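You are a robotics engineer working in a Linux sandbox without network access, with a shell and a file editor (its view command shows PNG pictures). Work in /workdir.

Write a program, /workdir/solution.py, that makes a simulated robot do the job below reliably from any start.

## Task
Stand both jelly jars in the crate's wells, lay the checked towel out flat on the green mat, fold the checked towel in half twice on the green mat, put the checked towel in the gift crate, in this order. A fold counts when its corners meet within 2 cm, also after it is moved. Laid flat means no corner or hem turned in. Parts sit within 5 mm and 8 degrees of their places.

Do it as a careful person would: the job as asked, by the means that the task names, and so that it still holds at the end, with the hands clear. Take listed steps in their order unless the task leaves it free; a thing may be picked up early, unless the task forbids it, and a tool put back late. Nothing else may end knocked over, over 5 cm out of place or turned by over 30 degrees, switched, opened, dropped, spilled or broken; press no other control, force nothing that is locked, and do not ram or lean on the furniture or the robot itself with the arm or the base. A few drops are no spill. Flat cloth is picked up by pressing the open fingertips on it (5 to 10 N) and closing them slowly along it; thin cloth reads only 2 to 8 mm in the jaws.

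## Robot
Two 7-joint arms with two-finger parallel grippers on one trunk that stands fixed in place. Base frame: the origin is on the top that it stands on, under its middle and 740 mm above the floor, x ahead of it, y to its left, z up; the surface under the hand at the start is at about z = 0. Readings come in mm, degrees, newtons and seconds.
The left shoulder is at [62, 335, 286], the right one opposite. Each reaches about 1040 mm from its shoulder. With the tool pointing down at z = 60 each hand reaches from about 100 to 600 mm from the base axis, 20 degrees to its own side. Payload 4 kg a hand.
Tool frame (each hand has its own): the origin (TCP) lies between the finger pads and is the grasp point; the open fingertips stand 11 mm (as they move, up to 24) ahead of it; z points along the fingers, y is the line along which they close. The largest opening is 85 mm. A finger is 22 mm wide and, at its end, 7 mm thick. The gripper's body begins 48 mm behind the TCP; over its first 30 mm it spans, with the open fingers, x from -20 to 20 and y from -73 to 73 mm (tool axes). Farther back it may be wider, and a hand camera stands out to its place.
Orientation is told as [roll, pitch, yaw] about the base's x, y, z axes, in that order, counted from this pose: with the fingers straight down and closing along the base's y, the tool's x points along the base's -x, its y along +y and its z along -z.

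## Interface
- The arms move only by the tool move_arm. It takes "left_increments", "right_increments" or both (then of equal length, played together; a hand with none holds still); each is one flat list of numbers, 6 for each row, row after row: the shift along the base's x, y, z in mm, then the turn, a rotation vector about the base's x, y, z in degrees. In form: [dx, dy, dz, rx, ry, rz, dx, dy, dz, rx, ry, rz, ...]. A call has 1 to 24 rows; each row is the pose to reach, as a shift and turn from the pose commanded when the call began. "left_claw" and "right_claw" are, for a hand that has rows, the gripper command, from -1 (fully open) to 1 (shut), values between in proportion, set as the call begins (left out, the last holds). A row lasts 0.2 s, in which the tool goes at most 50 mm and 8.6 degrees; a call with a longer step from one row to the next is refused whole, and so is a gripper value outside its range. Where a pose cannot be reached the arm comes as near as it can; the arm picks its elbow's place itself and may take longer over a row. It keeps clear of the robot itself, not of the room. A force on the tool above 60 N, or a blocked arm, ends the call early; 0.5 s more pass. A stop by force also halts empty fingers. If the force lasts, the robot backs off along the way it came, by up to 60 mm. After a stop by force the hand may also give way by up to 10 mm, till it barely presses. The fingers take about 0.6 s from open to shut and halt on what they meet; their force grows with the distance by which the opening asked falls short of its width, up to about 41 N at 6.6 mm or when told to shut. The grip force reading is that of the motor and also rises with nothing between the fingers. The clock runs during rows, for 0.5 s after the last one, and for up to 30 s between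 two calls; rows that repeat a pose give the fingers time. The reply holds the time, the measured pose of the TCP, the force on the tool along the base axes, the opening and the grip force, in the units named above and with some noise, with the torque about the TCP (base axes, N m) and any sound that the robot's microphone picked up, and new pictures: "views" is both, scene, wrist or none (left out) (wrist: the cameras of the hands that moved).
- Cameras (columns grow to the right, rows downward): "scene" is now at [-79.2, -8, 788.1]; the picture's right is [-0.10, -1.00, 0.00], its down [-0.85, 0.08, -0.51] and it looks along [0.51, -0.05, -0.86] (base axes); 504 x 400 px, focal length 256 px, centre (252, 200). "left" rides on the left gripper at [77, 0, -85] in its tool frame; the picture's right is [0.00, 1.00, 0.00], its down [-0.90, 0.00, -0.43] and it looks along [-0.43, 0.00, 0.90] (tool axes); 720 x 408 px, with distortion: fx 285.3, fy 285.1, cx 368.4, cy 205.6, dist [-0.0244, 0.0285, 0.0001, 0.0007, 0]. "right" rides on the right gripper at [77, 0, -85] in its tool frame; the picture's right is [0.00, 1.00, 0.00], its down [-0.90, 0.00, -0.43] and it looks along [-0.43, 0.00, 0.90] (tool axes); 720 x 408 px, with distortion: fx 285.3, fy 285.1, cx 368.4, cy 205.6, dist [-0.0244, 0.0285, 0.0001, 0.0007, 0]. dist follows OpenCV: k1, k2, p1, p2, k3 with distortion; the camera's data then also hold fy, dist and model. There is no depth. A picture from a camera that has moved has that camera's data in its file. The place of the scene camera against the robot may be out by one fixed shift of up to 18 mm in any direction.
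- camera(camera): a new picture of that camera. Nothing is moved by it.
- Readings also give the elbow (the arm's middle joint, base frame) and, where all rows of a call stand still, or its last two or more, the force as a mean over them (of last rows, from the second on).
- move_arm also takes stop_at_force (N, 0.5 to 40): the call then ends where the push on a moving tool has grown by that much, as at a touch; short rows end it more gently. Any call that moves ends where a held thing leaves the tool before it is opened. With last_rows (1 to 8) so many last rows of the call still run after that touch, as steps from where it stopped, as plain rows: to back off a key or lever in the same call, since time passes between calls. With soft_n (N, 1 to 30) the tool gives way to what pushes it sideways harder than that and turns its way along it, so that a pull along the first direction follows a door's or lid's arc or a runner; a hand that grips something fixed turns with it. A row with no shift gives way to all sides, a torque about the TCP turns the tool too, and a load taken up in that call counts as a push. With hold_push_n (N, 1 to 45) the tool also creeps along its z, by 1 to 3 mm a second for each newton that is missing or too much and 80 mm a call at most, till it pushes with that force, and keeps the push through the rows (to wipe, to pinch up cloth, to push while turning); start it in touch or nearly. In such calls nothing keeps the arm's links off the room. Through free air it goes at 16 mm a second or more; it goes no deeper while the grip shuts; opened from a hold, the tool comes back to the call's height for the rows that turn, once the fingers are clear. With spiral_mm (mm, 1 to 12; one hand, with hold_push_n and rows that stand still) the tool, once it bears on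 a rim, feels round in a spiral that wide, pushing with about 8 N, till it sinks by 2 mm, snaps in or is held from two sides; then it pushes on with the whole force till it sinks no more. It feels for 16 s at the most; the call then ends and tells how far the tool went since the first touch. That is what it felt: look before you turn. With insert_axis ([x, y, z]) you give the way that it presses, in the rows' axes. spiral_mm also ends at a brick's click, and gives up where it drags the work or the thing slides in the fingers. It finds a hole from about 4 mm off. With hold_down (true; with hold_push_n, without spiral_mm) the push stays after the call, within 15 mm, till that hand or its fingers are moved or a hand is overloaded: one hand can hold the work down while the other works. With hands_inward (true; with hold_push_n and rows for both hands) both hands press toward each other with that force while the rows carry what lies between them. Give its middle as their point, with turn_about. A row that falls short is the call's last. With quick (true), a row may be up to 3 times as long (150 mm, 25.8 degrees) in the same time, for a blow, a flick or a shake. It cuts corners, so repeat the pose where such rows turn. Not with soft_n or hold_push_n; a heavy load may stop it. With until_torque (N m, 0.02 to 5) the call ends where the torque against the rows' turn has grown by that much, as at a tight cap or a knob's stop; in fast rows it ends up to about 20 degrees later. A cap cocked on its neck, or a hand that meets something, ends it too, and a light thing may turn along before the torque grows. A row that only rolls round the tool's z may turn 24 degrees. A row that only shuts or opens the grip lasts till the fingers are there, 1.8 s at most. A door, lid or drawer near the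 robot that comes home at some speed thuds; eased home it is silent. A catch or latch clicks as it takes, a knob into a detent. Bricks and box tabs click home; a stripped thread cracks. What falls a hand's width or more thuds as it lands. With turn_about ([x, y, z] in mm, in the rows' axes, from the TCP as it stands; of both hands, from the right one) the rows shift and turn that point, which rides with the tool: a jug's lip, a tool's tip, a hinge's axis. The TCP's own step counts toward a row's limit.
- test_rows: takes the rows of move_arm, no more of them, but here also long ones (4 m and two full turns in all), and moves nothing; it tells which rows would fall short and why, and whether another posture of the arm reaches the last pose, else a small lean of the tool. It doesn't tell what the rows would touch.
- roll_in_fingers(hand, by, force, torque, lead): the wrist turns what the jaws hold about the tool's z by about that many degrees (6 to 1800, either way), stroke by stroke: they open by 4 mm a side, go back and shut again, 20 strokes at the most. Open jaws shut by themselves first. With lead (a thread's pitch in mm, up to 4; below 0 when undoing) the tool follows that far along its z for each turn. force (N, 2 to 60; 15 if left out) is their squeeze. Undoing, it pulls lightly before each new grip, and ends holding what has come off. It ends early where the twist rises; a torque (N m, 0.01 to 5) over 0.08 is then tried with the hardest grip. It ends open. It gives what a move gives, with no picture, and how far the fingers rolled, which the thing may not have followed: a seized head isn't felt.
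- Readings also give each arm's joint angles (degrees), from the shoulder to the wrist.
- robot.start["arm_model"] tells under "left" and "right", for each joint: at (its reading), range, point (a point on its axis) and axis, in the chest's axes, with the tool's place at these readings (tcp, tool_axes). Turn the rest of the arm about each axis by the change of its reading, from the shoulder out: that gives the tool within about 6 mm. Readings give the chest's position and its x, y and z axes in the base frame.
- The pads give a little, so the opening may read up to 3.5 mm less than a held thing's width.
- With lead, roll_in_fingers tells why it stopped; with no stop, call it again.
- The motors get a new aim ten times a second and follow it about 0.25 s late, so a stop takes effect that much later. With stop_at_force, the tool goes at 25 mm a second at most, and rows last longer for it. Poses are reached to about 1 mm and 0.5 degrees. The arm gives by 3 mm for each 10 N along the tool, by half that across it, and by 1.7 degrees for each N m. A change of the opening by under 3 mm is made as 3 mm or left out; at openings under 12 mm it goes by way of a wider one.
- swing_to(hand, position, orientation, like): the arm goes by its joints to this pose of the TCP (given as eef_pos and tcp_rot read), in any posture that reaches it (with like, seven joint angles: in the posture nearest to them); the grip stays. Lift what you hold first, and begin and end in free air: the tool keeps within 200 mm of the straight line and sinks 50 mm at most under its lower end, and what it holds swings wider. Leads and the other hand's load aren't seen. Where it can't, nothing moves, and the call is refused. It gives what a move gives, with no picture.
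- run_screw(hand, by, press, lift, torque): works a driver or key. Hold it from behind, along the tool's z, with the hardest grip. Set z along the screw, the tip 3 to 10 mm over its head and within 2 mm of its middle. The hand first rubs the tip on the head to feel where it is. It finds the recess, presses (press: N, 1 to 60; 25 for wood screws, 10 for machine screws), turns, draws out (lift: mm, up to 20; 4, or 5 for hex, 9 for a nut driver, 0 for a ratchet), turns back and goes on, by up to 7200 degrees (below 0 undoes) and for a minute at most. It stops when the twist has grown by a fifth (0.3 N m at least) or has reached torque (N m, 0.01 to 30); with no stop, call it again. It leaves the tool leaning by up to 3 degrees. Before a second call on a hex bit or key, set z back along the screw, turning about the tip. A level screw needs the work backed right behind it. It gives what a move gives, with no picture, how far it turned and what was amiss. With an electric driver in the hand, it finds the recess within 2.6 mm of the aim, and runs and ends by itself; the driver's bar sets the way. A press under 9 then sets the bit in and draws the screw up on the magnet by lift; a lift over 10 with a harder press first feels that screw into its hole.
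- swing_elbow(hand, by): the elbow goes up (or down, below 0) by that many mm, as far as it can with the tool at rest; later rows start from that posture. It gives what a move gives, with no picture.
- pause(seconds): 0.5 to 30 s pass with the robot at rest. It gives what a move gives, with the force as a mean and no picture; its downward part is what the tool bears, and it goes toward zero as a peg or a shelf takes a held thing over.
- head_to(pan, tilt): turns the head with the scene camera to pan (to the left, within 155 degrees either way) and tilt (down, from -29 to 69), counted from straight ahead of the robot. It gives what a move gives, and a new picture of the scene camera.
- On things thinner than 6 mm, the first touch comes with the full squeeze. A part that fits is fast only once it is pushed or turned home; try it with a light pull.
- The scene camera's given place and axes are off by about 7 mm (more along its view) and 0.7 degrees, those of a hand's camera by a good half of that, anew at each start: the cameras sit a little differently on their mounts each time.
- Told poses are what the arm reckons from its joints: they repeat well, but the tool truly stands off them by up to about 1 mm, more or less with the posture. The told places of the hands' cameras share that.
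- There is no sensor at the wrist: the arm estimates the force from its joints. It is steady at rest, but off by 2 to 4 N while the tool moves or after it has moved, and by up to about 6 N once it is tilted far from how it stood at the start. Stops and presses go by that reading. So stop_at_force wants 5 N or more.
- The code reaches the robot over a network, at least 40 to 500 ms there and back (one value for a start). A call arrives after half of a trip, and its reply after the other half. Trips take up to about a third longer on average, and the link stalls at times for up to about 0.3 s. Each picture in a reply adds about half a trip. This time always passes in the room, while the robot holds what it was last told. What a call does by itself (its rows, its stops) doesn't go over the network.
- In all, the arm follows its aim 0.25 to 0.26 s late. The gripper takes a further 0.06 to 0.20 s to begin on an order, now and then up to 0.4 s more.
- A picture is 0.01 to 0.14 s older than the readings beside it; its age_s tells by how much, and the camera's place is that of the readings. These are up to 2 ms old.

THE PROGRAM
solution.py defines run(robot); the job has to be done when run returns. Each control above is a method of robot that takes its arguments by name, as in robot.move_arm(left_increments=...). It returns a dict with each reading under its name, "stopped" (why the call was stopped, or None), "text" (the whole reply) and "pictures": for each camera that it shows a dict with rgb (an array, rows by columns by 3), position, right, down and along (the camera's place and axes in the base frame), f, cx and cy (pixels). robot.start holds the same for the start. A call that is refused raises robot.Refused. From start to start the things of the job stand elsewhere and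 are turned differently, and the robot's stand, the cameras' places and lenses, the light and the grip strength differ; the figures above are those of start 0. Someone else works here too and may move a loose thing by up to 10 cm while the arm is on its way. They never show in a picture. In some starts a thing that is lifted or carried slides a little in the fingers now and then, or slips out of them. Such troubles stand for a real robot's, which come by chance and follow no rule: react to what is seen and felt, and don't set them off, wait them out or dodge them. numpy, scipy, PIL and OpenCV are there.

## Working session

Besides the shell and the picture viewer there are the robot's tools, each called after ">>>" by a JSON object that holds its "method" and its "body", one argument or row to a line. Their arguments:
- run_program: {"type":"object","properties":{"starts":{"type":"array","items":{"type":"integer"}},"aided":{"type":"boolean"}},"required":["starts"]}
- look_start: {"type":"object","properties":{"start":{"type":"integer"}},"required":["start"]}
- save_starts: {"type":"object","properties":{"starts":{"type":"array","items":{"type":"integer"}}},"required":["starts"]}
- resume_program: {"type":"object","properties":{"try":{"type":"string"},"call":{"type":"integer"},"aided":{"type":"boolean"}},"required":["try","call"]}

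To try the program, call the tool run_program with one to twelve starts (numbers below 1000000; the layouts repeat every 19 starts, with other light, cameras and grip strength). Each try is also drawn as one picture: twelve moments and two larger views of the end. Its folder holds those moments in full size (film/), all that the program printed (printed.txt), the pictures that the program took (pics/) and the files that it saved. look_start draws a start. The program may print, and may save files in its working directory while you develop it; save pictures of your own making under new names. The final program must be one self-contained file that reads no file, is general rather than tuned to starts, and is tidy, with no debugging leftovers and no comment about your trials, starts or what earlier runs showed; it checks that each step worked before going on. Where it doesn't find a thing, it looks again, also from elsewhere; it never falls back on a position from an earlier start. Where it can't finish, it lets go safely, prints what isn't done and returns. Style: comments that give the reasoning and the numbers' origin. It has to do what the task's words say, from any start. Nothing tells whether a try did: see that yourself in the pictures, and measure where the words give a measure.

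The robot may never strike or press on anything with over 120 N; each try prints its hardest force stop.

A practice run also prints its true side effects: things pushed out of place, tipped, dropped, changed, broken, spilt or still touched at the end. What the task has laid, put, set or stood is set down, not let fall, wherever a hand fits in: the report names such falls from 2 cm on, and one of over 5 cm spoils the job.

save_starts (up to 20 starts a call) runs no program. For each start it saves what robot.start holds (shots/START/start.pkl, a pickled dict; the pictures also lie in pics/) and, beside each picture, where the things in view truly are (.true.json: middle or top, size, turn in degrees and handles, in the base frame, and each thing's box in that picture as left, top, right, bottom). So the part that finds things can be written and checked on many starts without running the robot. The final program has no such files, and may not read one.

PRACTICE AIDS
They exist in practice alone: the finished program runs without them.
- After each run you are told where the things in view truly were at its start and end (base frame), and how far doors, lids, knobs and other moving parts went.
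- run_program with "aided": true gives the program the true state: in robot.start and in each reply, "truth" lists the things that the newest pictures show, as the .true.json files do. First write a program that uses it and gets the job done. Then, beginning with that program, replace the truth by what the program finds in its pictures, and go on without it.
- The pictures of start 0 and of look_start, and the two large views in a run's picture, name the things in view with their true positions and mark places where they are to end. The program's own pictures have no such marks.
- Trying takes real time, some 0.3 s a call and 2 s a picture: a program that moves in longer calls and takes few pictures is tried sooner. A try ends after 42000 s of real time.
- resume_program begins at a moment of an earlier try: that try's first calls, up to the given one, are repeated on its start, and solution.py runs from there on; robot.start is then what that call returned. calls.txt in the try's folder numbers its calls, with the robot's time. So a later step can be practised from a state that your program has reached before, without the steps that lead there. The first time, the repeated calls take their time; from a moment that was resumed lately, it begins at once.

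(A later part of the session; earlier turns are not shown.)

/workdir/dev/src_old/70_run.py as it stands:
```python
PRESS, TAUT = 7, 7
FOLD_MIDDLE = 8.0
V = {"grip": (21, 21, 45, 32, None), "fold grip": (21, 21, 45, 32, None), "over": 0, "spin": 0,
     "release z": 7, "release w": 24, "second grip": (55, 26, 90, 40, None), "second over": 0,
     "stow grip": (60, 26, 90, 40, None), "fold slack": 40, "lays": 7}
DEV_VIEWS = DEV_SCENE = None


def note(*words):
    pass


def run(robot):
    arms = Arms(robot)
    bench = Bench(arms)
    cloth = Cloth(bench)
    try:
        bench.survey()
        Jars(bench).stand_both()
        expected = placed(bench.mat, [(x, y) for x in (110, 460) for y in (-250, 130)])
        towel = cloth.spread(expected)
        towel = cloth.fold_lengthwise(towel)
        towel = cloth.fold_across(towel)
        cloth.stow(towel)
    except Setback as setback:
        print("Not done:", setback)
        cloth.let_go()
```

```bash
cd /workdir; ls; ls src dev; wc -l src/*; ls runs | tail -8; ls runs/031_start5
```

```text
__pycache__
dev
pics
runs
shots
solution.py
src
start0
view
dev:
build.sh
cl.py
draw.py
e1.py
e2.py
e3.py
e4.py
hook.py
kin.py
lg.py
m4.py
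mock.py
mock2.py
mont.py
old_towel.py
ov.py
ov2.py
s5.py
s6.py
s7.py
s8.py
s9.py
s_tmp.py
src_old
tcal.py
tcal2.py
tedge.py
tlid.py
tm.py
tseg.py
tstripe.py
ttow.py
vl.py
x10.py
x11.py
x12.py
x13.py
x8.py
x9.py
xlib.py
y1.py
y1b.py
y2.py
y3.py
ylib.py

src:
00_head.py
10_view.py
15_kinds.py
20_towel.py
30_arms.py
40_bench.py
50_jars.py
60_cloth.py
65_fold.py
70_run.py
   51 src/00_head.py
  246 src/10_view.py
    2 src/15_kinds.py
  213 src/20_towel.py
  165 src/30_arms.py
  120 src/40_bench.py
  151 src/50_jars.py
  272 src/60_cloth.py
  155 src/65_fold.py
   27 src/70_run.py
 1402 total
024_start5
025_start5
026_start5
027_start5
028_start5
029_start5
030_start5
031_start5
calls.txt
film
film.png
log.txt
p002_look_left.json
p002_look_left.png
p002_look_right.json
p002_look_right.png
p010_fold_lengthwise_left.json
p010_fold_lengthwise_left.png
p010_fold_lengthwise_right.json
p010_fold_lengthwise_right.png
p011_fold_lengthwise_left.json
p011_fold_lengthwise_left.png
p011_fold_lengthwise_right.json
p011_fold_lengthwise_right.png
p012_fold_lengthwise_left.json
p012_fold_lengthwise_left.png
p012_fold_lengthwise_right.json
p012_fold_lengthwise_right.png
p014_release_left.json
p014_release_left.png
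p016_fold_across_right.json
p016_fold_across_right.png
p017_fold_across_right.json
p017_fold_across_right.png
p019_release_right.json
p019_release_right.png
p021_look_left.json
p021_look_left.png
p021_look_right.json
p021_look_right.png
p026_straddle_left.json
p026_straddle_left.png
p026_straddle_right.json
p026_straddle_right.png
p030_straddle_left.json
p030_straddle_left.png
p030_straddle_right.json
p030_straddle_right.png
p031_straddle_left.json
p031_straddle_left.png
p031_straddle_right.json
p031_straddle_right.png
p032_stow_left.json
p032_stow_left.png
p032_stow_right.json
p032_stow_right.png
p033_stow_left.json
p033_stow_left.png
p033_stow_right.json
p033_stow_right.png
p034_stow_left.json
p034_stow_left.png
p034_stow_right.json
p034_stow_right.png
p036_release_left.json
p036_release_left.png
p036_release_right.json
p036_release_right.png
p037_look_left.json
p037_look_left.png
p037_look_right.json
p037_look_right.png
pics
printed.txt
solution.py
t01_002.png
t02_021.png
```

```bash
cd /workdir; cat src/00_head.py src/10_view.py src/15_kinds.py
```

```text
"""Stand two jars in the crate's wells, spread the towel on the mat, fold it twice
and lay it in the crate. Lengths are in mm, angles in degrees, all in the base frame."""

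import itertools

import cv2
import numpy as np
from scipy import ndimage
from scipy.optimize import least_squares
from scipy.spatial.transform import Rotation


class Box:
    """A kind of rectangular thing: its size, and the mix in which it stands out
    from the grey table by at least twice `contrast`."""

    def __init__(self, size, height, mix, contrast):
        self.size, self.height, self.mix, self.contrast = np.array(size), height, mix, contrast


WORK_AREA = ((0, -750), (800, 600))
FINGER_SHADOWS = [np.array([
    (232, 242), (278, 242), (278, 305), (232, 400), (505, 400), (452, 305), (452, 242), (498, 242),
    (545, 305), (600, 322), (720, 385), (720, 408), (0, 408), (0, 385), (130, 322), (185, 305)])]
LABEL_RADIUS, LID_RADIUS = 21.0, 25.5

PERIOD = 36.0

HEM_PHASE = 13.7
TOWEL_LONG, TOWEL_SHORT = 436.0, 297.0

HANDS = ("left", "right")
SIDE = {"left": 1, "right": -1}
FINGERS_DOWN = np.diag([-1.0, 1, -1])
FINGER = 23.0
WRIST = 310.0
CAMERA = np.array([77.0, 0, -85])
CAMERA_TILT = 25.5
NEAREST, FARTHEST = 272.0, 700.0
OPEN = 85.0
TRAVEL = 140.0

JAR_RADIUS, JAR_HEIGHT, JAR_GRASP = 28.0, 82.0, 41.0
CRATE_FLOOR = 5.0
WELLS = np.array([(136.5, -67), (136.5, 67)])
BAY_MIDDLE, BAY_SIZE = np.array([-34.0, 0]), np.array([267.0, 196])


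class Setback(Exception):
    """A step did not come off; the message says what was seen or felt."""

# ---------------------------------------------------------------- pictures

def unit(v):
    v = np.asarray(v, float)
    return v / (np.linalg.norm(v, axis=-1, keepdims=True) + 1e-12)


def heading(degrees):
    return np.array([np.cos(np.radians(degrees)), np.sin(np.radians(degrees))])


def bearing(v):
    return np.degrees(np.arctan2(v[1], v[0]))


def left_of(v):
    return np.asarray(v)[..., ::-1] * [-1, 1]


def dist(a, b):
    return np.linalg.norm(np.subtract(a, b), axis=-1)


def at_height(xy, z):
    xy = np.asarray(xy, float)
    return np.concatenate([xy, np.broadcast_to(z, xy.shape[:-1])[..., None]], -1)


def placed(pose, local):
    """Table points from points in the frame of a thing at pose (x, y, turn)."""
    along = heading(pose[2])
    return pose[:2] + np.asarray(local, float) @ [along, left_of(along)]


def local_to(pose, xy):
    along = heading(pose[2])
    return (np.asarray(xy, float) - pose[:2]) @ np.array([along, left_of(along)]).T


def wrapped(degrees, middle=0):
    return (degrees - middle + 180) % 360 - 180 + middle


def disc(radius):
    return cv2.getStructuringElement(cv2.MORPH_ELLIPSE, (2 * int(radius) + 1,) * 2)


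def blur(image, sigma):
    return cv2.GaussianBlur(np.asarray(image, np.float32), (0, 0), sigma)


class View:
    """A picture and its camera. Colours are compared as logarithms of channel
    ratios, which shadows and exposure leave alone."""

    def __init__(self, picture, camera, mount=np.zeros(6)):
        self.camera = camera
        self.told_place = np.array(picture["position"], float)
        self.told_axes = np.array([picture[k] for k in ("right", "down", "along")], float)
        self.focal = np.array([picture["f"], picture.get("fy", picture["f"])])
        self.centre = np.array([picture["cx"], picture["cy"]])
        self.lens = list(picture.get("dist", [0.0] * 5))
        self.rgb = np.asarray(picture["rgb"], np.float32)
        self.clear = np.ones(self.rgb.shape[:2], np.float32)
        if camera != "scene":
            for finger in FINGER_SHADOWS:
                cv2.fillPoly(self.clear, [finger], 0.0)
        self.set_mount(mount)

    def set_mount(self, mount):
        """Correct the told pose by a shift (mm) and turn (degrees) in camera axes."""
        self.place = self.told_place + mount[:3] @ self.told_axes
        self.axes = Rotation.from_rotvec(mount[3:], degrees=True).as_matrix() @ self.told_axes

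    def pixels(self, points):
        ray = (points - self.place) @ self.axes.T
        x, y = np.moveaxis(ray[..., :2] / np.maximum(ray[..., 2:], 1.0), -1, 0)
        k1, k2, p1, p2, k3 = self.lens
        r = np.minimum(x * x + y * y, 4.0)
        radial = 1 + r * (k1 + r * (k2 + r * k3))
        return self.centre + self.focal * np.stack(
            [x * radial + 2 * p1 * x * y + p2 * (r + 2 * x * x),
             y * radial + 2 * p2 * x * y + p1 * (r + 2 * y * y)], -1)

    def sample(self, points):
        """The colours at a 2-D array of base points, and which of them are in sight."""
        uv = self.pixels(points).astype(np.float32)
        rgb = cv2.remap(self.rgb, uv, None, cv2.INTER_LINEAR, borderMode=cv2.BORDER_REPLICATE)
        return rgb, cv2.remap(self.clear, uv, None, cv2.INTER_LINEAR) > 0.99


def log_ratio(rgb, over, under):
    # The offset keeps the grain of dark pixels from looking like colour.
    return np.log((rgb[..., over] + 6) / (rgb[..., under] + 6))


def share(rgb, mix):
    """A mix of the channels relative to the brightness."""
    return rgb @ np.float32(mix) / (rgb.mean(-1) + 6)


class Plan:
    """A view redrawn as seen from straight above on the plane at height z;
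    columns run along x and rows along y."""

    def __init__(self, view, low, high, z, step):
        self.low, self.step = np.array(low, float), step
        xs, ys = (np.arange(a, b, step) for a, b in zip(low, high))
        self.xy = np.stack(np.meshgrid(xs, ys), -1)
        self.rgb, self.seen = view.sample(at_height(self.xy, z))

    def read(self, image, xy):
        index = (np.asarray(xy) - self.low) / self.step
        flat = ndimage.map_coordinates(np.asarray(image, np.float32),
                                       index.reshape(-1, 2).T[::-1], order=1)
        return flat.reshape(index.shape[:-1])

    def inside(self, pose, size):
        return (np.abs(local_to(pose, self.xy)) < np.asarray(size) / 2).all(-1)


# ---------------------------------------------------------------- mat, crate and jars

def find_box(view, kind):
    """The rough pose of the mat or the crate: a patch of its size and colour
    with another colour all round it. None if there is none in the picture."""
    plan = Plan(view, *WORK_AREA, kind.height / 2, 5.0)
    tone = share(plan.rgb, kind.mix)
    vote = np.where(plan.seen, np.clip(tone / kind.contrast - 1, -1, 1), 0)
    reach = np.arange(-70, 71) * plan.step
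    grid = np.stack(np.meshgrid(reach, reach), -1)
    best, pose = 0.8, None
    for turn in range(-45, 46, 5):
        out = np.abs(grid @ np.array([heading(turn), left_of(heading(turn))]).T) - kind.size / 2
        patch, border = out.max(-1) < 0, np.abs(out.max(-1) - 20) < 12
        score = cv2.filter2D(vote, -1, patch / patch.sum() - border / border.sum(),
                             borderType=cv2.BORDER_CONSTANT)
        if score.max() > best:
            best, pose = score.max(), np.r_[plan.xy.reshape(-1, 2)[score.argmax()], turn]
    return pose


def box_outline(kind):
    """Points along a box's upper outer edge in its own frame, and their outward normals."""
    points, normals = [], []
    for normal in np.array([[1.0, 0], [0, 1], [-1, 0], [0, -1]]):
        half = np.abs(left_of(normal)) @ kind.size / 2 - 12
        run = np.arange(-half, half, 8.0)[:, None]
        points += list(normal * kind.size / 2 + run * left_of(normal))
        normals += [normal] * len(run)
    return np.array(points), np.array(normals)


def find_steps(view, mix, points, outward, z, reach, least):
    """How far along `outward` from each point a mix of the channels drops most
    steeply, and whether it drops there by the share `least` of the brightness."""
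    offsets = np.arange(-reach - 4, reach + 4.1, 0.5)
    rgb, seen = view.sample(at_height(points[:, None] + offsets[:, None] * outward[:, None], z))
    level = ndimage.gaussian_filter1d(rgb @ np.float32(mix), 2, axis=1)
    drop = level[:, :-10] - level[:, 10:]
    # The centre of the slope, unlike its peak, stays put in a grainy picture.
    slope = np.maximum(-np.gradient(level, axis=1), 0) ** 2
    slope *= np.abs(np.arange(len(offsets)) - 5 - drop.argmax(1)[:, None]) <= 6
    good = seen.all(1) & (drop.max(1) > least * rgb.mean((1, 2)))
    return slope @ offsets / (slope.sum(1) + 1e-9), good


def fit_boxes(views, boxes, mounts=None):
    """Refine the poses in `boxes` (kind: pose) on their outlines in the views and,
    if `mounts` is given, the hand cameras' mounting errors with them: seen from
    opposite sides, a mounting error shifts an outline in opposite directions.
    Returns for each box how many points fit to a pixel, in the direction that has fewer."""
    kinds, cameras = list(boxes), list(mounts or {})

    def unpack(x):
        for i, kind in enumerate(kinds):
            boxes[kind] = x[3 * i:3 * i + 3].copy()
        for camera, mount in zip(cameras, x[3 * len(kinds):].reshape(-1, 6)):
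            mounts[camera] = mount.copy()
        for view in views:
            if view.camera in cameras:
                view.set_mount(mounts[view.camera])

    def misfits(x):
        unpack(x)
        return [((view.pixels(at_height(placed(boxes[kind], local), z)) - found) * across).sum(-1)
                for view, kind, local, z, found, across in edges]

    def residuals(x):
        # The cameras are told to within about 4 mm and 0.4 degrees.
        prior = x[3 * len(kinds):].reshape(-1, 6) / [3, 3, 5, 0.4, 0.4, 0.4]
        misfit = np.concatenate(misfits(x))
        return np.r_[misfit / (1 + (misfit / slack) ** 2) ** 0.35, prior.ravel()]

    x = np.concatenate([boxes[k] for k in kinds] + [mounts[c] for c in cameras])
    for reach, slack in ((22, 4.0), (8, 1.0), (4, 0.5)):
        edges = []
        for view, kind in itertools.product(views, kinds):
            (local, normals), z = box_outline(kind), kind.height
            points = placed(boxes[kind], local)
            outward = placed(boxes[kind], normals) - boxes[kind][:2]
            shift, good = find_steps(view, kind.mix, points, outward, z, reach, kind.contrast)
            found = points + shift[:, None] * outward
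            uv = view.pixels(at_height(found, z))
            across = left_of(unit(view.pixels(at_height(found + left_of(outward), z)) - uv))
            edges.append((view, kind, local[good], z, uv[good], across[good]))
        if sum(len(edge[2]) for edge in edges) < 20:
            return dict.fromkeys(kinds, 0)
        x = least_squares(residuals, x, x_scale="jac", max_nfev=15).x
    fitting = {kind: np.zeros(2) for kind in kinds}
    for (_, kind, local, *_), misfit in zip(edges, misfits(x)):
        fitting[kind] += (np.abs(local[np.abs(misfit) < 1]) == kind.size / 2).sum(0)
    return {kind: counts.min() for kind, counts in fitting.items()}


def find_lids(view, low, high, z):
    """The centres of the jar lids at height z: a white label in a gold ring. Glare
    can bleach part of the ring, and there the white ends at the lid's edge instead."""
    plan = Plan(view, low, high, z, 2.0)
    yellow = share(plan.rgb, (0.5, 0.5, -1))
    x, y = np.meshgrid(*[np.arange(-15, 16) * plan.step] * 2)
    radius, sector = np.hypot(x, y), (np.arctan2(y, x) / np.pi * 4) // 1 % 8
    gold = []
    for k in range(8):
        ring = (sector == k) & (radius > LABEL_RADIUS) & (radius < LID_RADIUS)
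        label = (sector == k) & (np.abs(radius - LABEL_RADIUS + 6) < 3)
        gold.append(cv2.filter2D(yellow, -1, ring / ring.sum() - label / label.sum()))
    gold = np.sort(gold, 0)
    score = np.minimum(gold, 0.4).mean(0) * (gold[0] > -0.1)
    score *= cv2.erode(plan.seen.astype(np.uint8), disc(13))
    spokes = heading(np.arange(0, 360, 7.5)).T
    nudges = np.stack(np.meshgrid(*[np.arange(-6, 6.1, 0.25)] * 2), -1).reshape(-1, 1, 2)
    lids = []
    for centre in plan.xy[(score > 0.12) & (score == cv2.dilate(score, disc(15)))]:
        for _ in range(2):
            start = centre + (LABEL_RADIUS + 2) * spokes
            shift, good = find_steps(view, (-0.2, 0, 1), start, spokes, z, 5, 0.1)
            radii = dist(start + shift[:, None] * spokes, centre + nudges)
            off = np.minimum(np.abs(radii - LABEL_RADIUS), np.abs(radii - LID_RADIUS) + 0.2)
            best = (np.minimum(off, 1.5) ** 2 * good).sum(1).argmin()
            centre = centre + nudges[best, 0]
        if (good & (off[best] < 1.2)).mean() > 0.65 and all(dist(centre, c) > 30 for c in lids):
            lids.append(centre)
    return lids


MAT = Box((390.0, 540.0), 2.0, (-0.6, 1, -0.4), 0.1)
CRATE = Box((347.0, 208.0), 40.0, (1, 0, -1), 0.3)
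```

```bash
cd /workdir; cat src/65_fold.py src/70_run.py dev/s5.py dev/build.sh
```

```text
# ---------------------------------------------------------------- folding and stowing

def carried(poses, middle, turn, z):
    """The hands' poses, moved to a new middle and turned as one rigid pair."""
    start, pivot = middle_of(poses), np.r_[0, 0, turn]
    return {hand: hand_pose(middle + placed(pivot, pose[:2] - start), z, pose[3] + turn, placed(pivot, pose[4:]))
            for hand, pose in poses.items()}


def middle_of(poses):
    return np.mean([pose[:2] for pose in poses.values()], 0)


def joined(*stations):
    """Paths through stations, each of which gives a pose or a path for each hand."""
    return {hand: [pose for station in stations for pose in np.reshape(station[hand], (-1, 6))]
            for hand in stations[0]}


def level_pair(points, z, yaws):
    poses = {hand: level_pose(hand, points[hand], z, yaws[hand]) for hand in HANDS}
    if any(pose is None for pose in poses.values()):
        raise Setback("the towel is out of reach")
    return poses


class CreaseGrip:
    """Both hands astride the long crease of the folded towel. A pinch from above takes the
    top layer alone; a finger that comes along the mat from outside pushes up all layers."""

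    def __init__(self, towel):
        right, _, _, left = towel.quad()
        along = unit(right - left)
        self.inward = left_of(along)
        self.opening = V["depth"] + V["outside"]
        points = {"left": towel.inside_edge(left + 25 * along, self.inward, V["depth"]),
                  "right": towel.inside_edge(right - 25 * along, self.inward, V["depth"])}
        self.held = level_pair(points, 0, {"left": bearing(along) + 360, "right": bearing(along)})

    def poses(self, closed, z=0):
        """The poses with the fingers closed by this share. The inner finger stays where it is,
        on the cloth, and the hand tilts to keep the outer one lower by the cloth's thickness."""
        width = self.opening * (1 - closed)
        tilt = min(np.degrees(V["thick"] / (width + 7)), 1.8 * V["thick"])
        return {hand: hand_pose(pose[:2] - width / 2 * self.inward, z, pose[3], pose[4:] - tilt * self.inward)
                for hand, pose in self.held.items()}


class Folder:
    def __init__(self, cloth):
        self.cloth, self.bench, self.arms = cloth, cloth.bench, cloth.arms

    def check_reach(self, poses, *stations):
        if not self.arms.can_follow(joined(self.arms.over(poses), *stations)):
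            raise Setback("the arms cannot follow the fold")

    def follow(self, stations, step):
        self.arms.move(joined(*stations), step=step, views=DEV_VIEWS)
        if not self.cloth.holds(stations[0]):
            raise Setback("the towel slipped from the fingers")

    def release(self, hands, way):
        """Open, with room on the side to which the standing crease falls, and rise."""
        arms = self.arms
        arms.move({hand: [shifted(arms.pose(hand), 8 * way)] for hand in hands}, dict.fromkeys(hands, 36), rest=1)
        arms.move({hand: [shifted(arms.pose(hand), z=TRAVEL)] for hand in hands}, step=25, views=DEV_VIEWS)

    def fold_lengthwise(self, towel):
        arms, mat = self.arms, self.bench.mat
        if abs(arms.reading["right_joint angles"][0]) > 110: arms.tidy("right")
        near_right, far_right, far_left, near_left = towel.quad()
        points = {"left": towel.halfway(far_left, near_left, V["inset"]), "right": towel.halfway(near_right, far_right, V["inset"])}
        across = bearing(points["left"] - points["right"])
        poses = level_pair(points, 0, {"left": across, "right": across - 360})
        half = dist(*points.values()) / 2
        ends = level_pair({hand: placed(mat, CREASE + (19, SIDE[hand] * half)) for hand in HANDS}, 14,
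                          {"left": mat[2] + 90, "right": mat[2] - 270})
        out, drop = heading(mat[2]), TOWEL_SHORT / 2 - 25
        def before_end(back, z):
            return {hand: shifted(pose, back * out, z) for hand, pose in ends.items()}
        up = [{hand: shifted(pose, z=drop + 22) for hand, pose in poses.items()}, before_end(V["run"] * drop, drop + 22)]
        down = [before_end(0.86 * drop, 0.76 * drop), before_end(22, 34), ends]
        self.check_reach(poses, *up, *down)
        arms.move(arms.over({hand: shifted(pose, z=60) for hand, pose in poses.items()}), dict.fromkeys(HANDS, 51))
        arms.move({hand: [touching(pose, 6)] for hand, pose in poses.items()}, step=35)
        arms.move(dict.fromkeys(HANDS, []), rest=3, hold_push_n=PRESS)
        arms.move(dict.fromkeys(HANDS, []), dict.fromkeys(HANDS, 0), rest=4, hold_push_n=PRESS)
        self.follow([{hand: shifted(arms.pose(hand), z=28) for hand in HANDS}], 15)
        self.follow(up, 30)
        self.follow(down, 24)
        self.release(["left"], -out)
        return half

    def fold_across(self, half):
        arms, mat = self.arms, self.bench.mat
        arms.move(arms.over({"left": self.bench.parked("left")}))
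        path = []
        for x, y, z in V["page"]:
            out = np.array([x + 19, y * half / 192])
            azimuth = mat[2] + (bearing(out) if z > 20 else 90)
            rise = np.degrees(np.arctan2(z - 18, np.linalg.norm(out)))
            path.append({"right": hand_pose(placed(mat, CREASE + out), z, azimuth - 180, -V["lean share"] * rise * heading(azimuth))})
        self.follow(path[:4], 25)
        self.follow(path[4:], 25)
        self.release(["right"], -heading(mat[2]))
        return self.look()

    def look(self):
        corners = CREASE + [(x, y) for x in (-25, TOWEL_SHORT / 2 + 25) for y in (-30, TOWEL_LONG / 2 + 30)]
        towel = self.bench.look_at_towel(placed(self.bench.mat, corners), 10.0)
        note("towel", towel)
        self.cloth.misfit(towel, (TOWEL_SHORT / 2, TOWEL_LONG / 2))
        return towel

    def straddle(self, grip):
        arms = self.arms
        arms.move(arms.over(grip.poses(0, 70)), dict.fromkeys(HANDS, grip.opening))
        arms.move({hand: [touching(pose, 6)] for hand, pose in grip.poses(0).items()}, step=35)
        arms.move(dict.fromkeys(HANDS, []), rest=3, hold_push_n=V["edge press"], views=DEV_VIEWS)
        for closed in (0.22, 0.45, 0.7, 1):
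            arms.move({hand: [shifted(pose, z=arms.pose(hand)[2])] for hand, pose in grip.poses(closed).items()},
                      dict.fromkeys(HANDS, grip.opening * (1 - closed)), rest=1 + 2 * (closed == 1),
                      hold_push_n=V["edge press"], views=DEV_VIEWS if closed == 1 else None)
        self.follow([{hand: shifted(arms.pose(hand), -8 * grip.inward, 26) for hand in HANDS}], 15)

    def stow(self, towel):
        arms, bench = self.arms, self.bench
        grip = CreaseGrip(towel)
        poses, tail = grip.held, TOWEL_SHORT / 2 - V["depth"]
        turn = wrapped(bench.crate[2] - 90 - bearing(grip.inward))
        # The hem is drawn straight on, like a trailer's axle, round a pivot in line with it.
        hem = middle_of(poses) + tail * grip.inward
        radius = local_to(bench.crate, hem)[0] - BAY_MIDDLE[0]
        pivot = hem + radius * left_of(grip.inward)
        curve = []
        for part in np.linspace(0.125, 1, 8):
            z = 30 + (V["over z"] - 30) * part
            lead = tail - 0.45 * (z - 15)
            hands = hem - lead * grip.inward
            curve.append(carried(poses, placed(np.r_[pivot, part * turn], hands - pivot), part * turn, z))
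        def at(y, z): return carried(poses, placed(bench.crate, BAY_MIDDLE + (0, y)), turn, z)
        wall, end = -BAY_SIZE[1] / 2, TOWEL_SHORT / 4 - V["depth"] + 8
        curve = [pair for pair in curve if local_to(bench.crate, middle_of(pair))[1] < wall + 10]
        inside = [at(wall + 30, V["over z"]), at(wall + 70, V["in z"]), at(end - 15, 28), at(end, 22)]
        self.check_reach(grip.poses(0), *curve, *inside)
        self.straddle(grip)
        self.follow(curve, 20)
        self.follow(inside[:2], 18)
        self.follow(inside[2:], 18)
        self.release(HANDS, left_of(heading(bench.crate[2])))
        bench.look({"left": camera_pose(bench.crate[:2] + (60, 20), 340, 180, 15), "right": bench.parked("right")})


CREASE = np.array([25.0, -40])

PRESS, TAUT = 7, 7
FOLD_MIDDLE = 8.0
V = {"grip": (21, 21, 45, 32, None), "lays": 7, "outside": 4, "edge press": 10, "depth": 48, "thick": 4.2, "inset": 25, "run": 1.3,
     "page": [(20, -172, 80), (70, -105, 138), (100, 0, 160), (112, 82, 140), (100, 132, 108), (55, 173, 60), (25, 187, 34), (3, 192, 18)],
     "lean share": 0.4, "over z": 72, "in z": 45}
DEV_VIEWS = DEV_SCENE = None


def note(*words):
    pass


def run(robot):
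    arms = Arms(robot)
    bench = Bench(arms)
    cloth = Cloth(bench)
    try:
        bench.survey()
        Jars(bench).stand_both()
        expected = placed(bench.mat, [(x, y) for x in (110, 460) for y in (-250, 130)])
        towel = cloth.spread(expected)
        folder = Folder(cloth)
        towel = folder.fold_across(folder.fold_lengthwise(towel))
        folder.stow(towel)
    except Setback as setback:
        print("Not done:", setback)
        cloth.let_go()
def common():
    global DEV_VIEWS, DEV_SCENE
    DEV_VIEWS, DEV_SCENE = "wrist", "both"
    resumed([285, -219.8, .1], [306, 185, .1], [2.3, 2.8, 5.6, .3, .2, .4], [-.3, -.5, 4.7, -.1, -.5, .5])
    spread = Cloth.spread
    Cloth.spread = lambda self, expected: spread(self, placed(self.bench.mat, [(x, y) for x in (-140, 200) for y in (-250, 260)]))
def setup(k):
    common()
#!/bin/bash
# build.sh [setup file]: with a setup file, a development build
cd /workdir
if [ -n "$1" ]; then cat src/*.py dev/draw.py dev/hook.py $1 > solution.py; else cat src/*.py > solution.py; fi
python3 -m py_compile solution.py && wc -l solution.py
```

```bash
cd /workdir; cat src/20_towel.py src/30_arms.py
```

```text
# ---------------------------------------------------------------- the towel

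class Towel:
    """The towel's outline in one view, and which stretches of it are hems."""

    STEP = 2.0  # spacing of the outline's points

    def __init__(self, view, centre, z, keep_out=()):
        plan = self.plan = Plan(view, np.subtract(centre, (400, 420)), np.add(centre, (400, 420)),
                                z, 1.25)
        self.dye = blur(log_ratio(plan.rgb, 0, 2), 0.8)
        self.mask = self.segment(keep_out)
        self.area = self.mask.sum() * plan.step ** 2
        if self.area > 0:
            self.trace()

    def segment(self, keep_out):
        """The dark checks show as dots of dye that nothing else on the table has.
        All three shades are equally bright in the red channel, so the region is
        grown from the dots up to the strongest edge in that channel."""
        plan, px = self.plan, 1 / self.plan.step
        free = plan.seen.copy()
        for pose, size in keep_out:
            free &= ~plan.inside(pose, size)
        yellow = blur(log_ratio(plan.rgb, 1, 2), 2 * px)
        dots = cv2.morphologyEx(yellow, cv2.MORPH_TOPHAT, disc(15 * px)) > 0.25
        dots &= free & (log_ratio(plan.rgb, 0, 1) > 0.2) & (plan.rgb[..., 0] > 60)
        dots = cv2.morphologyEx(dots.astype(np.uint8), cv2.MORPH_OPEN, disc(2 * px))
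        groups, count = ndimage.label(ndimage.distance_transform_edt(1 - dots) < 24 * px)
        if dots.sum() < 600 * px * px:
            return np.zeros_like(free)
        sizes = [ndimage.label(dots * (groups == k + 1))[1] for k in range(count)]
        dots = dots * (groups == np.argmax(sizes) + 1)
        away = ndimage.distance_transform_edt(1 - dots) * plan.step
        red = blur(plan.rgb[..., 0], 1)
        bright = red / (blur(red * dots, 20 * px) / (blur(dots, 20 * px) + 1e-6) + 1)
        # Overexposed orange turns yellow-green, but the mat is far darker.
        green = (blur(share(plan.rgb, MAT.mix), 1) > MAT.contrast) & (bright < 0.75)
        grey = (away > 35) & (away < 80) & free & ~green
        cast = np.percentile(self.dye[grey], 30) if grey.sum() > 500 else 0.0
        warm = (self.dye > cast + 0.3) & (bright > 0.7) & (away < 28) & ~green & free
        cool = (self.dye < cast + 0.08) & (bright < 0.9)
        seeds = np.zeros(free.shape, np.int32)
        seeds[cv2.erode((green | cool | (bright < 0.4)).astype(np.uint8), disc(1)) > 0] = 1
        seeds[away > 34] = 1
        seeds[cv2.erode(warm.astype(np.uint8), disc(2)) > 0] = 2
        # What is out of sight seeds neither side, and its black border lets nothing through.
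        relief = np.repeat((red * free).astype(np.uint8)[..., None], 3, -1)
        grown = (cv2.watershed(relief, seeds * free) == 2) & free
        grown = cv2.morphologyEx(grown.astype(np.uint8), cv2.MORPH_CLOSE, disc(3))
        parts, count = ndimage.label(cv2.morphologyEx(grown, cv2.MORPH_OPEN, disc(2)))
        if count == 0:
            return np.zeros_like(free)
        return ndimage.binary_fill_holes(parts == np.bincount(parts.ravel())[1:].argmax() + 1)

    def trace(self):
        plan = self.plan
        contour = max(cv2.findContours(self.mask.astype(np.uint8), cv2.RETR_EXTERNAL,
                                       cv2.CHAIN_APPROX_NONE)[0], key=len)
        if cv2.contourArea(contour, True) < 0:
            contour = contour[::-1]
        line = ndimage.gaussian_filter1d(plan.low + contour[:, 0] * plan.step, 1.5, 0, mode="wrap")
        along = np.r_[0, np.cumsum(dist(line, np.roll(line, -1, 0)))]
        even = np.arange(0, along[-1], self.STEP)
        line = np.stack([np.interp(even, along[:-1], c, period=along[-1]) for c in line.T], -1)
        self.tangent = unit(np.roll(line, -6, 0) - np.roll(line, 6, 0))
        inward = left_of(self.tangent)
        # The mask ends one pixel short of the edge.
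        self.line = line - plan.step * inward
        self.cut = plan.read(plan.seen, self.line - 5 * inward) < 0.5

        # Beside a hem the stripes run parallel to the outline, and a dyed stripe
        # begins right at the hem or half a period in. Folds cut the checks anywhere.
        depth = np.arange(3, 3 + PERIOD, 1.5)
        strip = np.minimum(plan.read(self.dye, self.line[:, None] + depth[:, None] * inward[:, None]), 1.6)
        strip -= strip.mean(1, keepdims=True)
        span = int(PERIOD / self.STEP)
        wave = ndimage.uniform_filter1d(strip @ np.exp(-2j * np.pi * depth / PERIOD), span, mode="wrap")
        power = ndimage.uniform_filter1d((strip ** 2).sum(1), span, mode="wrap")
        wave *= np.exp(2j * np.pi * HEM_PHASE / PERIOD) / np.sqrt(power * len(depth) / 2 + 1e-6)
        self.wave = wave
        self.hem = np.where(self.cut, 0, wave.real - 0.5 * np.sign(wave.real) * np.minimum(
            np.abs(wave.imag), 2 * np.abs(wave.real)))

    def stretch(self, index, start, end):
        """Indices of the outline from `start` to `end` mm past a point (before it if negative)."""
        steps = np.arange(abs(start), abs(end), self.STEP) / self.STEP
        return (index + np.sign(end) * steps).astype(int) % len(self.line)

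    def tips(self):
        """The places where the outline turns outward sharply."""
        line = self.line
        back, on = unit(np.roll(line, 12, 0) - line), unit(np.roll(line, -12, 0) - line)
        turn = np.degrees(np.arctan2((left_of(-back) * on).sum(1), (-back * on).sum(1)))
        peaks = (turn > 35) & (turn == ndimage.maximum_filter1d(turn, 35, mode="wrap"))
        found = [self.tip_at(i) for i in np.flatnonzero(peaks) if not self.cut[i]]
        found.sort(key=lambda tip: -tip.quality)
        return [tip for i, tip in enumerate(found)
                if all(dist(tip.point, better.point) > 30 for better in found[:i])]

    def tip_at(self, index):
        """A tip is a corner of the towel where two hems meet at a right angle. The
        hems are also tried further out, past a curled or turned-in end."""
        point = self.line[index]
        near = self.plan.xy[self.mask]
        tip = Tip(point, unit(near[dist(near, point) < 55].mean(0) - point))
        for start, end, worth in ((10, 64, 1.0), (35, 95, 0.8), (60, 120, 0.6)):
            sides = [self.stretch(index, sign * start, sign * end) for sign in (1, -1)]
            lines = [fit_line(self.line[side]) for side in sides]
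            hems = np.array([direction for _, direction in lines])
            hemlike = min(abs(self.hem[side[7:]].mean()) for side in sides)
            if hemlike < 0.55 or left_of(hems[0]) @ hems[1] < np.cos(np.radians(20)):
                continue
            corner = crossing(*lines)
            gap = dist(self.line, corner).min()
            quality = worth * np.clip((40 - gap) / 34, 0, 1)
            if quality > tip.quality:
                tip = Tip(corner, unit(hems.sum(0)), hems, quality, gap)
        return tip

    def hem_between(self, a, b):
        """How much of the straight way from a to b has a hem beside it."""
        along = unit(b - a)
        local = (self.line - a) @ np.array([along, left_of(along)]).T
        beside = (local[:, 0] > 0) & (local[:, 0] < dist(a, b)) & (np.abs(local[:, 1]) < 35)
        beside &= np.abs(self.tangent @ along) > 0.9
        return abs(self.hem[beside & (np.abs(self.hem) > 0.55)].sum()) * self.STEP

    def quad(self):
        """The corners of the four straight sides that fit the outline best, in the
        order near right, far right, far left, near left."""
        corners = cv2.boxPoints(cv2.minAreaRect(self.line.astype(np.float32))).astype(float)
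        middle = corners.mean(0)
        corners = np.array(sorted(corners, key=lambda c: bearing(c - middle)))
        for band in (25, 8):
            lines = []
            for a, b in zip(corners, np.roll(corners, -1, 0)):
                along = unit(b - a)
                local = (self.line - a) @ np.array([along, left_of(along)]).T
                side = (np.abs(local[:, 1]) < band) & (self.tangent @ along > 0.8)
                lines.append(fit_line(self.line[side]) if side.sum() > 10 else (a, along))
            corners = np.array([crossing(lines[i - 1], lines[i]) for i in range(4)])
        return corners

    def halfway(self, a, b, inset):
        """The point `inset` inside the side from corner a to corner b that halves the cloth.
        The checks are centred on the towel, so it is on the nearest edge of a stripe,
        even where a ruffled end makes the outline's middle a few mm out."""
        along = unit(b - a)
        point = (a + b) / 2 + 25 * left_of(along)
        run, band = np.arange(-PERIOD, PERIOD, 1.0), np.arange(-9, 9, 2.0)
        strip = self.plan.read(self.dye, point + run[:, None, None] * along + band[:, None] * left_of(along))
        strip = np.minimum(strip, 1.6).mean(1)
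        dyed = np.angle((strip - strip.mean()) @ np.exp(2j * np.pi * run / PERIOD)) * PERIOD / (2 * np.pi)
        return self.inside_edge(point + (dyed % (PERIOD / 2) - PERIOD / 4) * along, left_of(along), inset)

    def inside_edge(self, point, inward, inset):
        """The point, moved along `inward` to lie `inset` inside the outline a finger's width around."""
        local = local_to(np.r_[point, bearing(inward)], self.line)
        edge = (np.abs(local[:, 1]) < 14) & (np.abs(local[:, 0]) < 60)
        if not edge.any():
            raise Setback("the towel's edge is not straight")
        return point + (np.percentile(local[edge, 0], 25) + inset) * inward

    def depth(self, xy):
        """How far inside the outline a point lies."""
        return cv2.pointPolygonTest(self.line.astype(np.float32), tuple(map(float, xy)), True)


class Tip:
    """A point of the outline; `quality` runs from 0 for a mere fold to 1 for a
    corner of the towel that lies flat, and `gap` is how much of a corner is missing."""

    def __init__(self, point, inward, hems=(), quality=0.0, gap=0.0):
        self.point, self.inward, self.hems, self.quality, self.gap = point, inward, hems, quality, gap

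    def hem_towards(self, other):
        """The hem that runs from this corner to another point, if one does."""
        along = unit(other.point - self.point)
        return next((hem for hem in self.hems if hem @ along > np.cos(np.radians(20))), None)


def fit_line(points):
    """A point on the line through the points and its direction, from first to last."""
    fit = cv2.fitLine(points.astype(np.float32), cv2.DIST_L1, 0, 0.01, 0.01).ravel().astype(float)
    return fit[2:], fit[:2] * (1 if fit[:2] @ (points[-1] - points[0]) >= 0 else -1)


def crossing(first, second):
    (a, u), (b, v) = first, second
    return a + u * ((b - a) @ left_of(v)) / (u @ left_of(v) + 1e-9)


def ranked_pairs(towel):
    """Pairs of tips to hold the towel up by, the most promising first.

    Held by two corners of a hem it hangs flat. Held by one corner and a point
    on one of its hems, that corner's other hem hangs straight and offers two
    corners next time. Held by any two far points, it trails a corner."""
    pairs = []
    for a, b in itertools.combinations(towel.tips(), 2):
        span = dist(a.point, b.point)
        ends = [p.quality * (p.hem_towards(q) is not None) for p, q in ((a, b), (b, a))]
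        if span > TOWEL_LONG + 25:
            ends = [0, 0]
        whole = [abs(span - side) < 35 for side in (TOWEL_LONG, TOWEL_SHORT)]
        score = 0.5 * span + 0.3 * towel.hem_between(a.point, b.point) + 400 * max(ends)
        score += min(ends) * (600 if whole[0] else 500 if whole[1] else 100)
        if span > 170:
            pairs.append((score, a, b))
    return sorted(pairs, key=lambda pair: -pair[0])


# ---------------------------------------------------------------- moving the arms

def hand_pose(xy, z, yaw, lean=(0, 0)):
    """A pose is the place of the shut fingertips, the hand's yaw, and how far the
    wrist leans from upright towards x and y. The fingers close across the yaw's heading."""
    return np.array([xy[0], xy[1], z, yaw, lean[0], lean[1]], float)


def shifted(pose, by=(0, 0), z=None):
    return hand_pose(pose[:2] + by, pose[2] if z is None else z, pose[3], pose[4:])


def tool_frame(pose):
    lean = Rotation.from_rotvec([-pose[5], pose[4], 0], degrees=True)
    axes = (lean * Rotation.from_euler("z", pose[3], degrees=True)).as_matrix() @ FINGERS_DOWN
    return pose[:3] - FINGER * axes[:, 2], axes


def camera_pose(xy, z, yaw, pitch):
    """The pose that puts a hand's camera at a place; at CAMERA_TILT it looks straight down."""
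    pose = hand_pose((0, 0), 0, yaw, pitch * heading(yaw))
    tcp, axes = tool_frame(pose)
    pose[:3] = np.r_[xy, z] - tcp - axes @ CAMERA
    return pose


def wrist_offset(hand, pose):
    """The way from the shoulder to the wrist, whose length the elbow limits."""
    lean = np.radians(np.hypot(*pose[4:]))
    up = np.r_[np.sin(lean) * unit(pose[4:]), np.cos(lean)]
    return pose[:3] + (FINGER + WRIST) * up - (62, 335 * SIDE[hand], 286)


def in_reach(hand, pose, margin=6):
    span = np.linalg.norm(wrist_offset(hand, pose))
    return NEAREST + margin < span < FARTHEST - margin


def leaned_into_reach(hand, pose):
    pose = pose.copy()
    while not in_reach(hand, pose, 0) and np.hypot(*pose[4:]) < 55:
        offset = wrist_offset(hand, pose)
        step = unit(offset[:2]) * (0.5 if np.linalg.norm(offset) < 2 * NEAREST else -0.5)
        pose[4:] += step
        if step @ offset[:2] < 0 and np.linalg.norm(offset[:2]) < 50:
            break
    return pose


def level_pose(hand, xy, z, yaw):
    """The most upright pose in reach that keeps both fingertips level, or None.
    Leaning far towards the camera's side would lower the camera onto the table."""
    for lean in sorted(range(-24, 46), key=abs):
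        pose = hand_pose(xy, z, yaw, lean * heading(yaw))
        if in_reach(hand, pose):
            return pose
    return None


def subdivided(ways, step, turn):
    """Waypoints (hands by points by 6) with points put in between, in step for all hands."""
    points = [ways[:, 0]]
    for a, b in zip(np.moveaxis(ways[:, :-1], 1, 0), np.moveaxis(ways[:, 1:], 1, 0)):
        angle = np.abs(b[:, 3] - a[:, 3]) + dist(a[:, 4:], b[:, 4:])
        count = int(max(dist(a[:, :3], b[:, :3]).max() / step, angle.max() / turn)) + 1
        points += list(np.linspace(a, b, count + 1)[1:])
    return np.stack(points, 1)


def increments(frames, origin):
    """Rows for the robot. Turns are counted on past half a circle, so that the
    way from row to row is the short one."""
    rows, last = [], np.zeros(3)
    for tcp, axes in frames:
        turn = Rotation.from_matrix(axes @ origin[1].T).as_rotvec(degrees=True)
        last = min(turn, turn - 360 * unit(turn), key=lambda option: dist(option, last))
        rows += [*(tcp - origin[0]), *last]
    return [float(value) for value in rows]


NOMINAL = {"left": [45, 40, 60, 95, -35, 80, 100], "right": [-45, 40, -70, 95, 35, 80, 100]}


class Arms:
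    """Moves the hands along paths: a dict that gives a list of poses for each hand."""

    def __init__(self, robot):
        self.robot, self.reading = robot, robot.start

    def frame(self, hand):
        turn = Rotation.from_euler("xyz", self.reading[hand + "_tcp_rot"], degrees=True)
        return np.array(self.reading[hand + "_eef_pos"], float), turn.as_matrix() @ FINGERS_DOWN

    def pose(self, hand):
        tcp, axes = self.frame(hand)
        tip, up = tcp + FINGER * axes[:, 2], -axes[:, 2]
        lean = unit(up[:2]) * np.degrees(np.arccos(min(up[2], 1)))
        upright = Rotation.from_rotvec([lean[1], -lean[0], 0], degrees=True).apply(-axes[:, 0])
        return hand_pose(tip, tip[2], wrapped(bearing(upright), 130 * SIDE[hand]), lean)

    def width(self, hand):
        return self.reading[hand + "_grip_width"]

    def rows(self, paths, step, turn):
        """The poses of each hand row by row, leaned where the arm needs it."""
        count = max(map(len, paths.values())) + 1
        ways = [[self.pose(hand), *path] for hand, path in paths.items()]
        ways = subdivided(np.array([way + way[-1:] * (count - len(way)) for way in ways]), step, turn)
        for hand, way in zip(paths, ways):
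            way[1:] = np.reshape([leaned_into_reach(hand, pose) for pose in way[1:]], (-1, 6))
        return dict(zip(paths, subdivided(ways, step, turn)[:, 1:]))

    def can_follow(self, paths):
        step = 120
        while max(map(len, (rows := self.rows(paths, step, step / 2)).values())) > 24:
            step *= 1.3
        try:
            reply = self.robot.test_rows(**{
                hand + "_increments": increments(map(tool_frame, way), self.frame(hand))
                for hand, way in rows.items()})
        except self.robot.Refused:
            return False
        return "fall short" not in reply["text"]

    def move(self, paths, openings=None, step=45, rest=0, views=None, **options):
        """Follow the paths, at most `step` mm a row, then stand for `rest` rows. The
        openings are set at the outset. Returns False where a guarded move is stopped."""
        rows = self.rows({hand: path or [self.pose(hand)] for hand, path in paths.items()}, step, 8.2)
        frames = {hand: [tool_frame(pose) for pose in [*way, *way[-1:].repeat(rest, 0)]]
                  for hand, way in rows.items()}
        origins = {hand: self.frame(hand) for hand in paths}
        for hand, opening in (openings or {}).items():
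            options[hand + "_claw"] = 1 - 2 * opening / OPEN
        count = max(map(len, frames.values()))
        for first in range(0, count, 24):
            for hand, way in frames.items():
                options[hand + "_increments"] = increments(way[first:first + 24], origins[hand])
                origins[hand] = way[first:first + 24][-1]
            if views and first + 24 >= count:
                options["views"] = views
            self.reading = self.robot.move_arm(**options)
            if self.reading["stopped"] and not ("hold_push_n" in options and "left the tool" in self.reading["stopped"]):
                if "stop_at_force" in options:
                    return False
                raise Setback(self.reading["stopped"])
        if "hold_push_n" not in options:
            for hand, way in rows.items():
                # The first move after a press ends a few mm off in height.
                if (np.abs(self.pose(hand) - way[-1]) > (8, 8, 15, 6, 6, 6)).any():
                    raise Setback(f"the {hand} hand fell short")
        return True

    def tidy(self, hand):
        self.reading = self.robot.swing_to(hand=hand, position=list(self.reading[hand + "_eef_pos"]),
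                                           orientation=list(self.reading[hand + "_tcp_rot"]), like=NOMINAL[hand])

    def over(self, poses):
        """Paths that rise clear of jars and cloth, cross over and come down to the poses."""
        paths = {}
        for hand, pose in poses.items():
            here = self.pose(hand)
            paths[hand] = [shifted(p, z=max(p[2], TRAVEL)) for p in (here, pose)] + [pose]
        return paths
```

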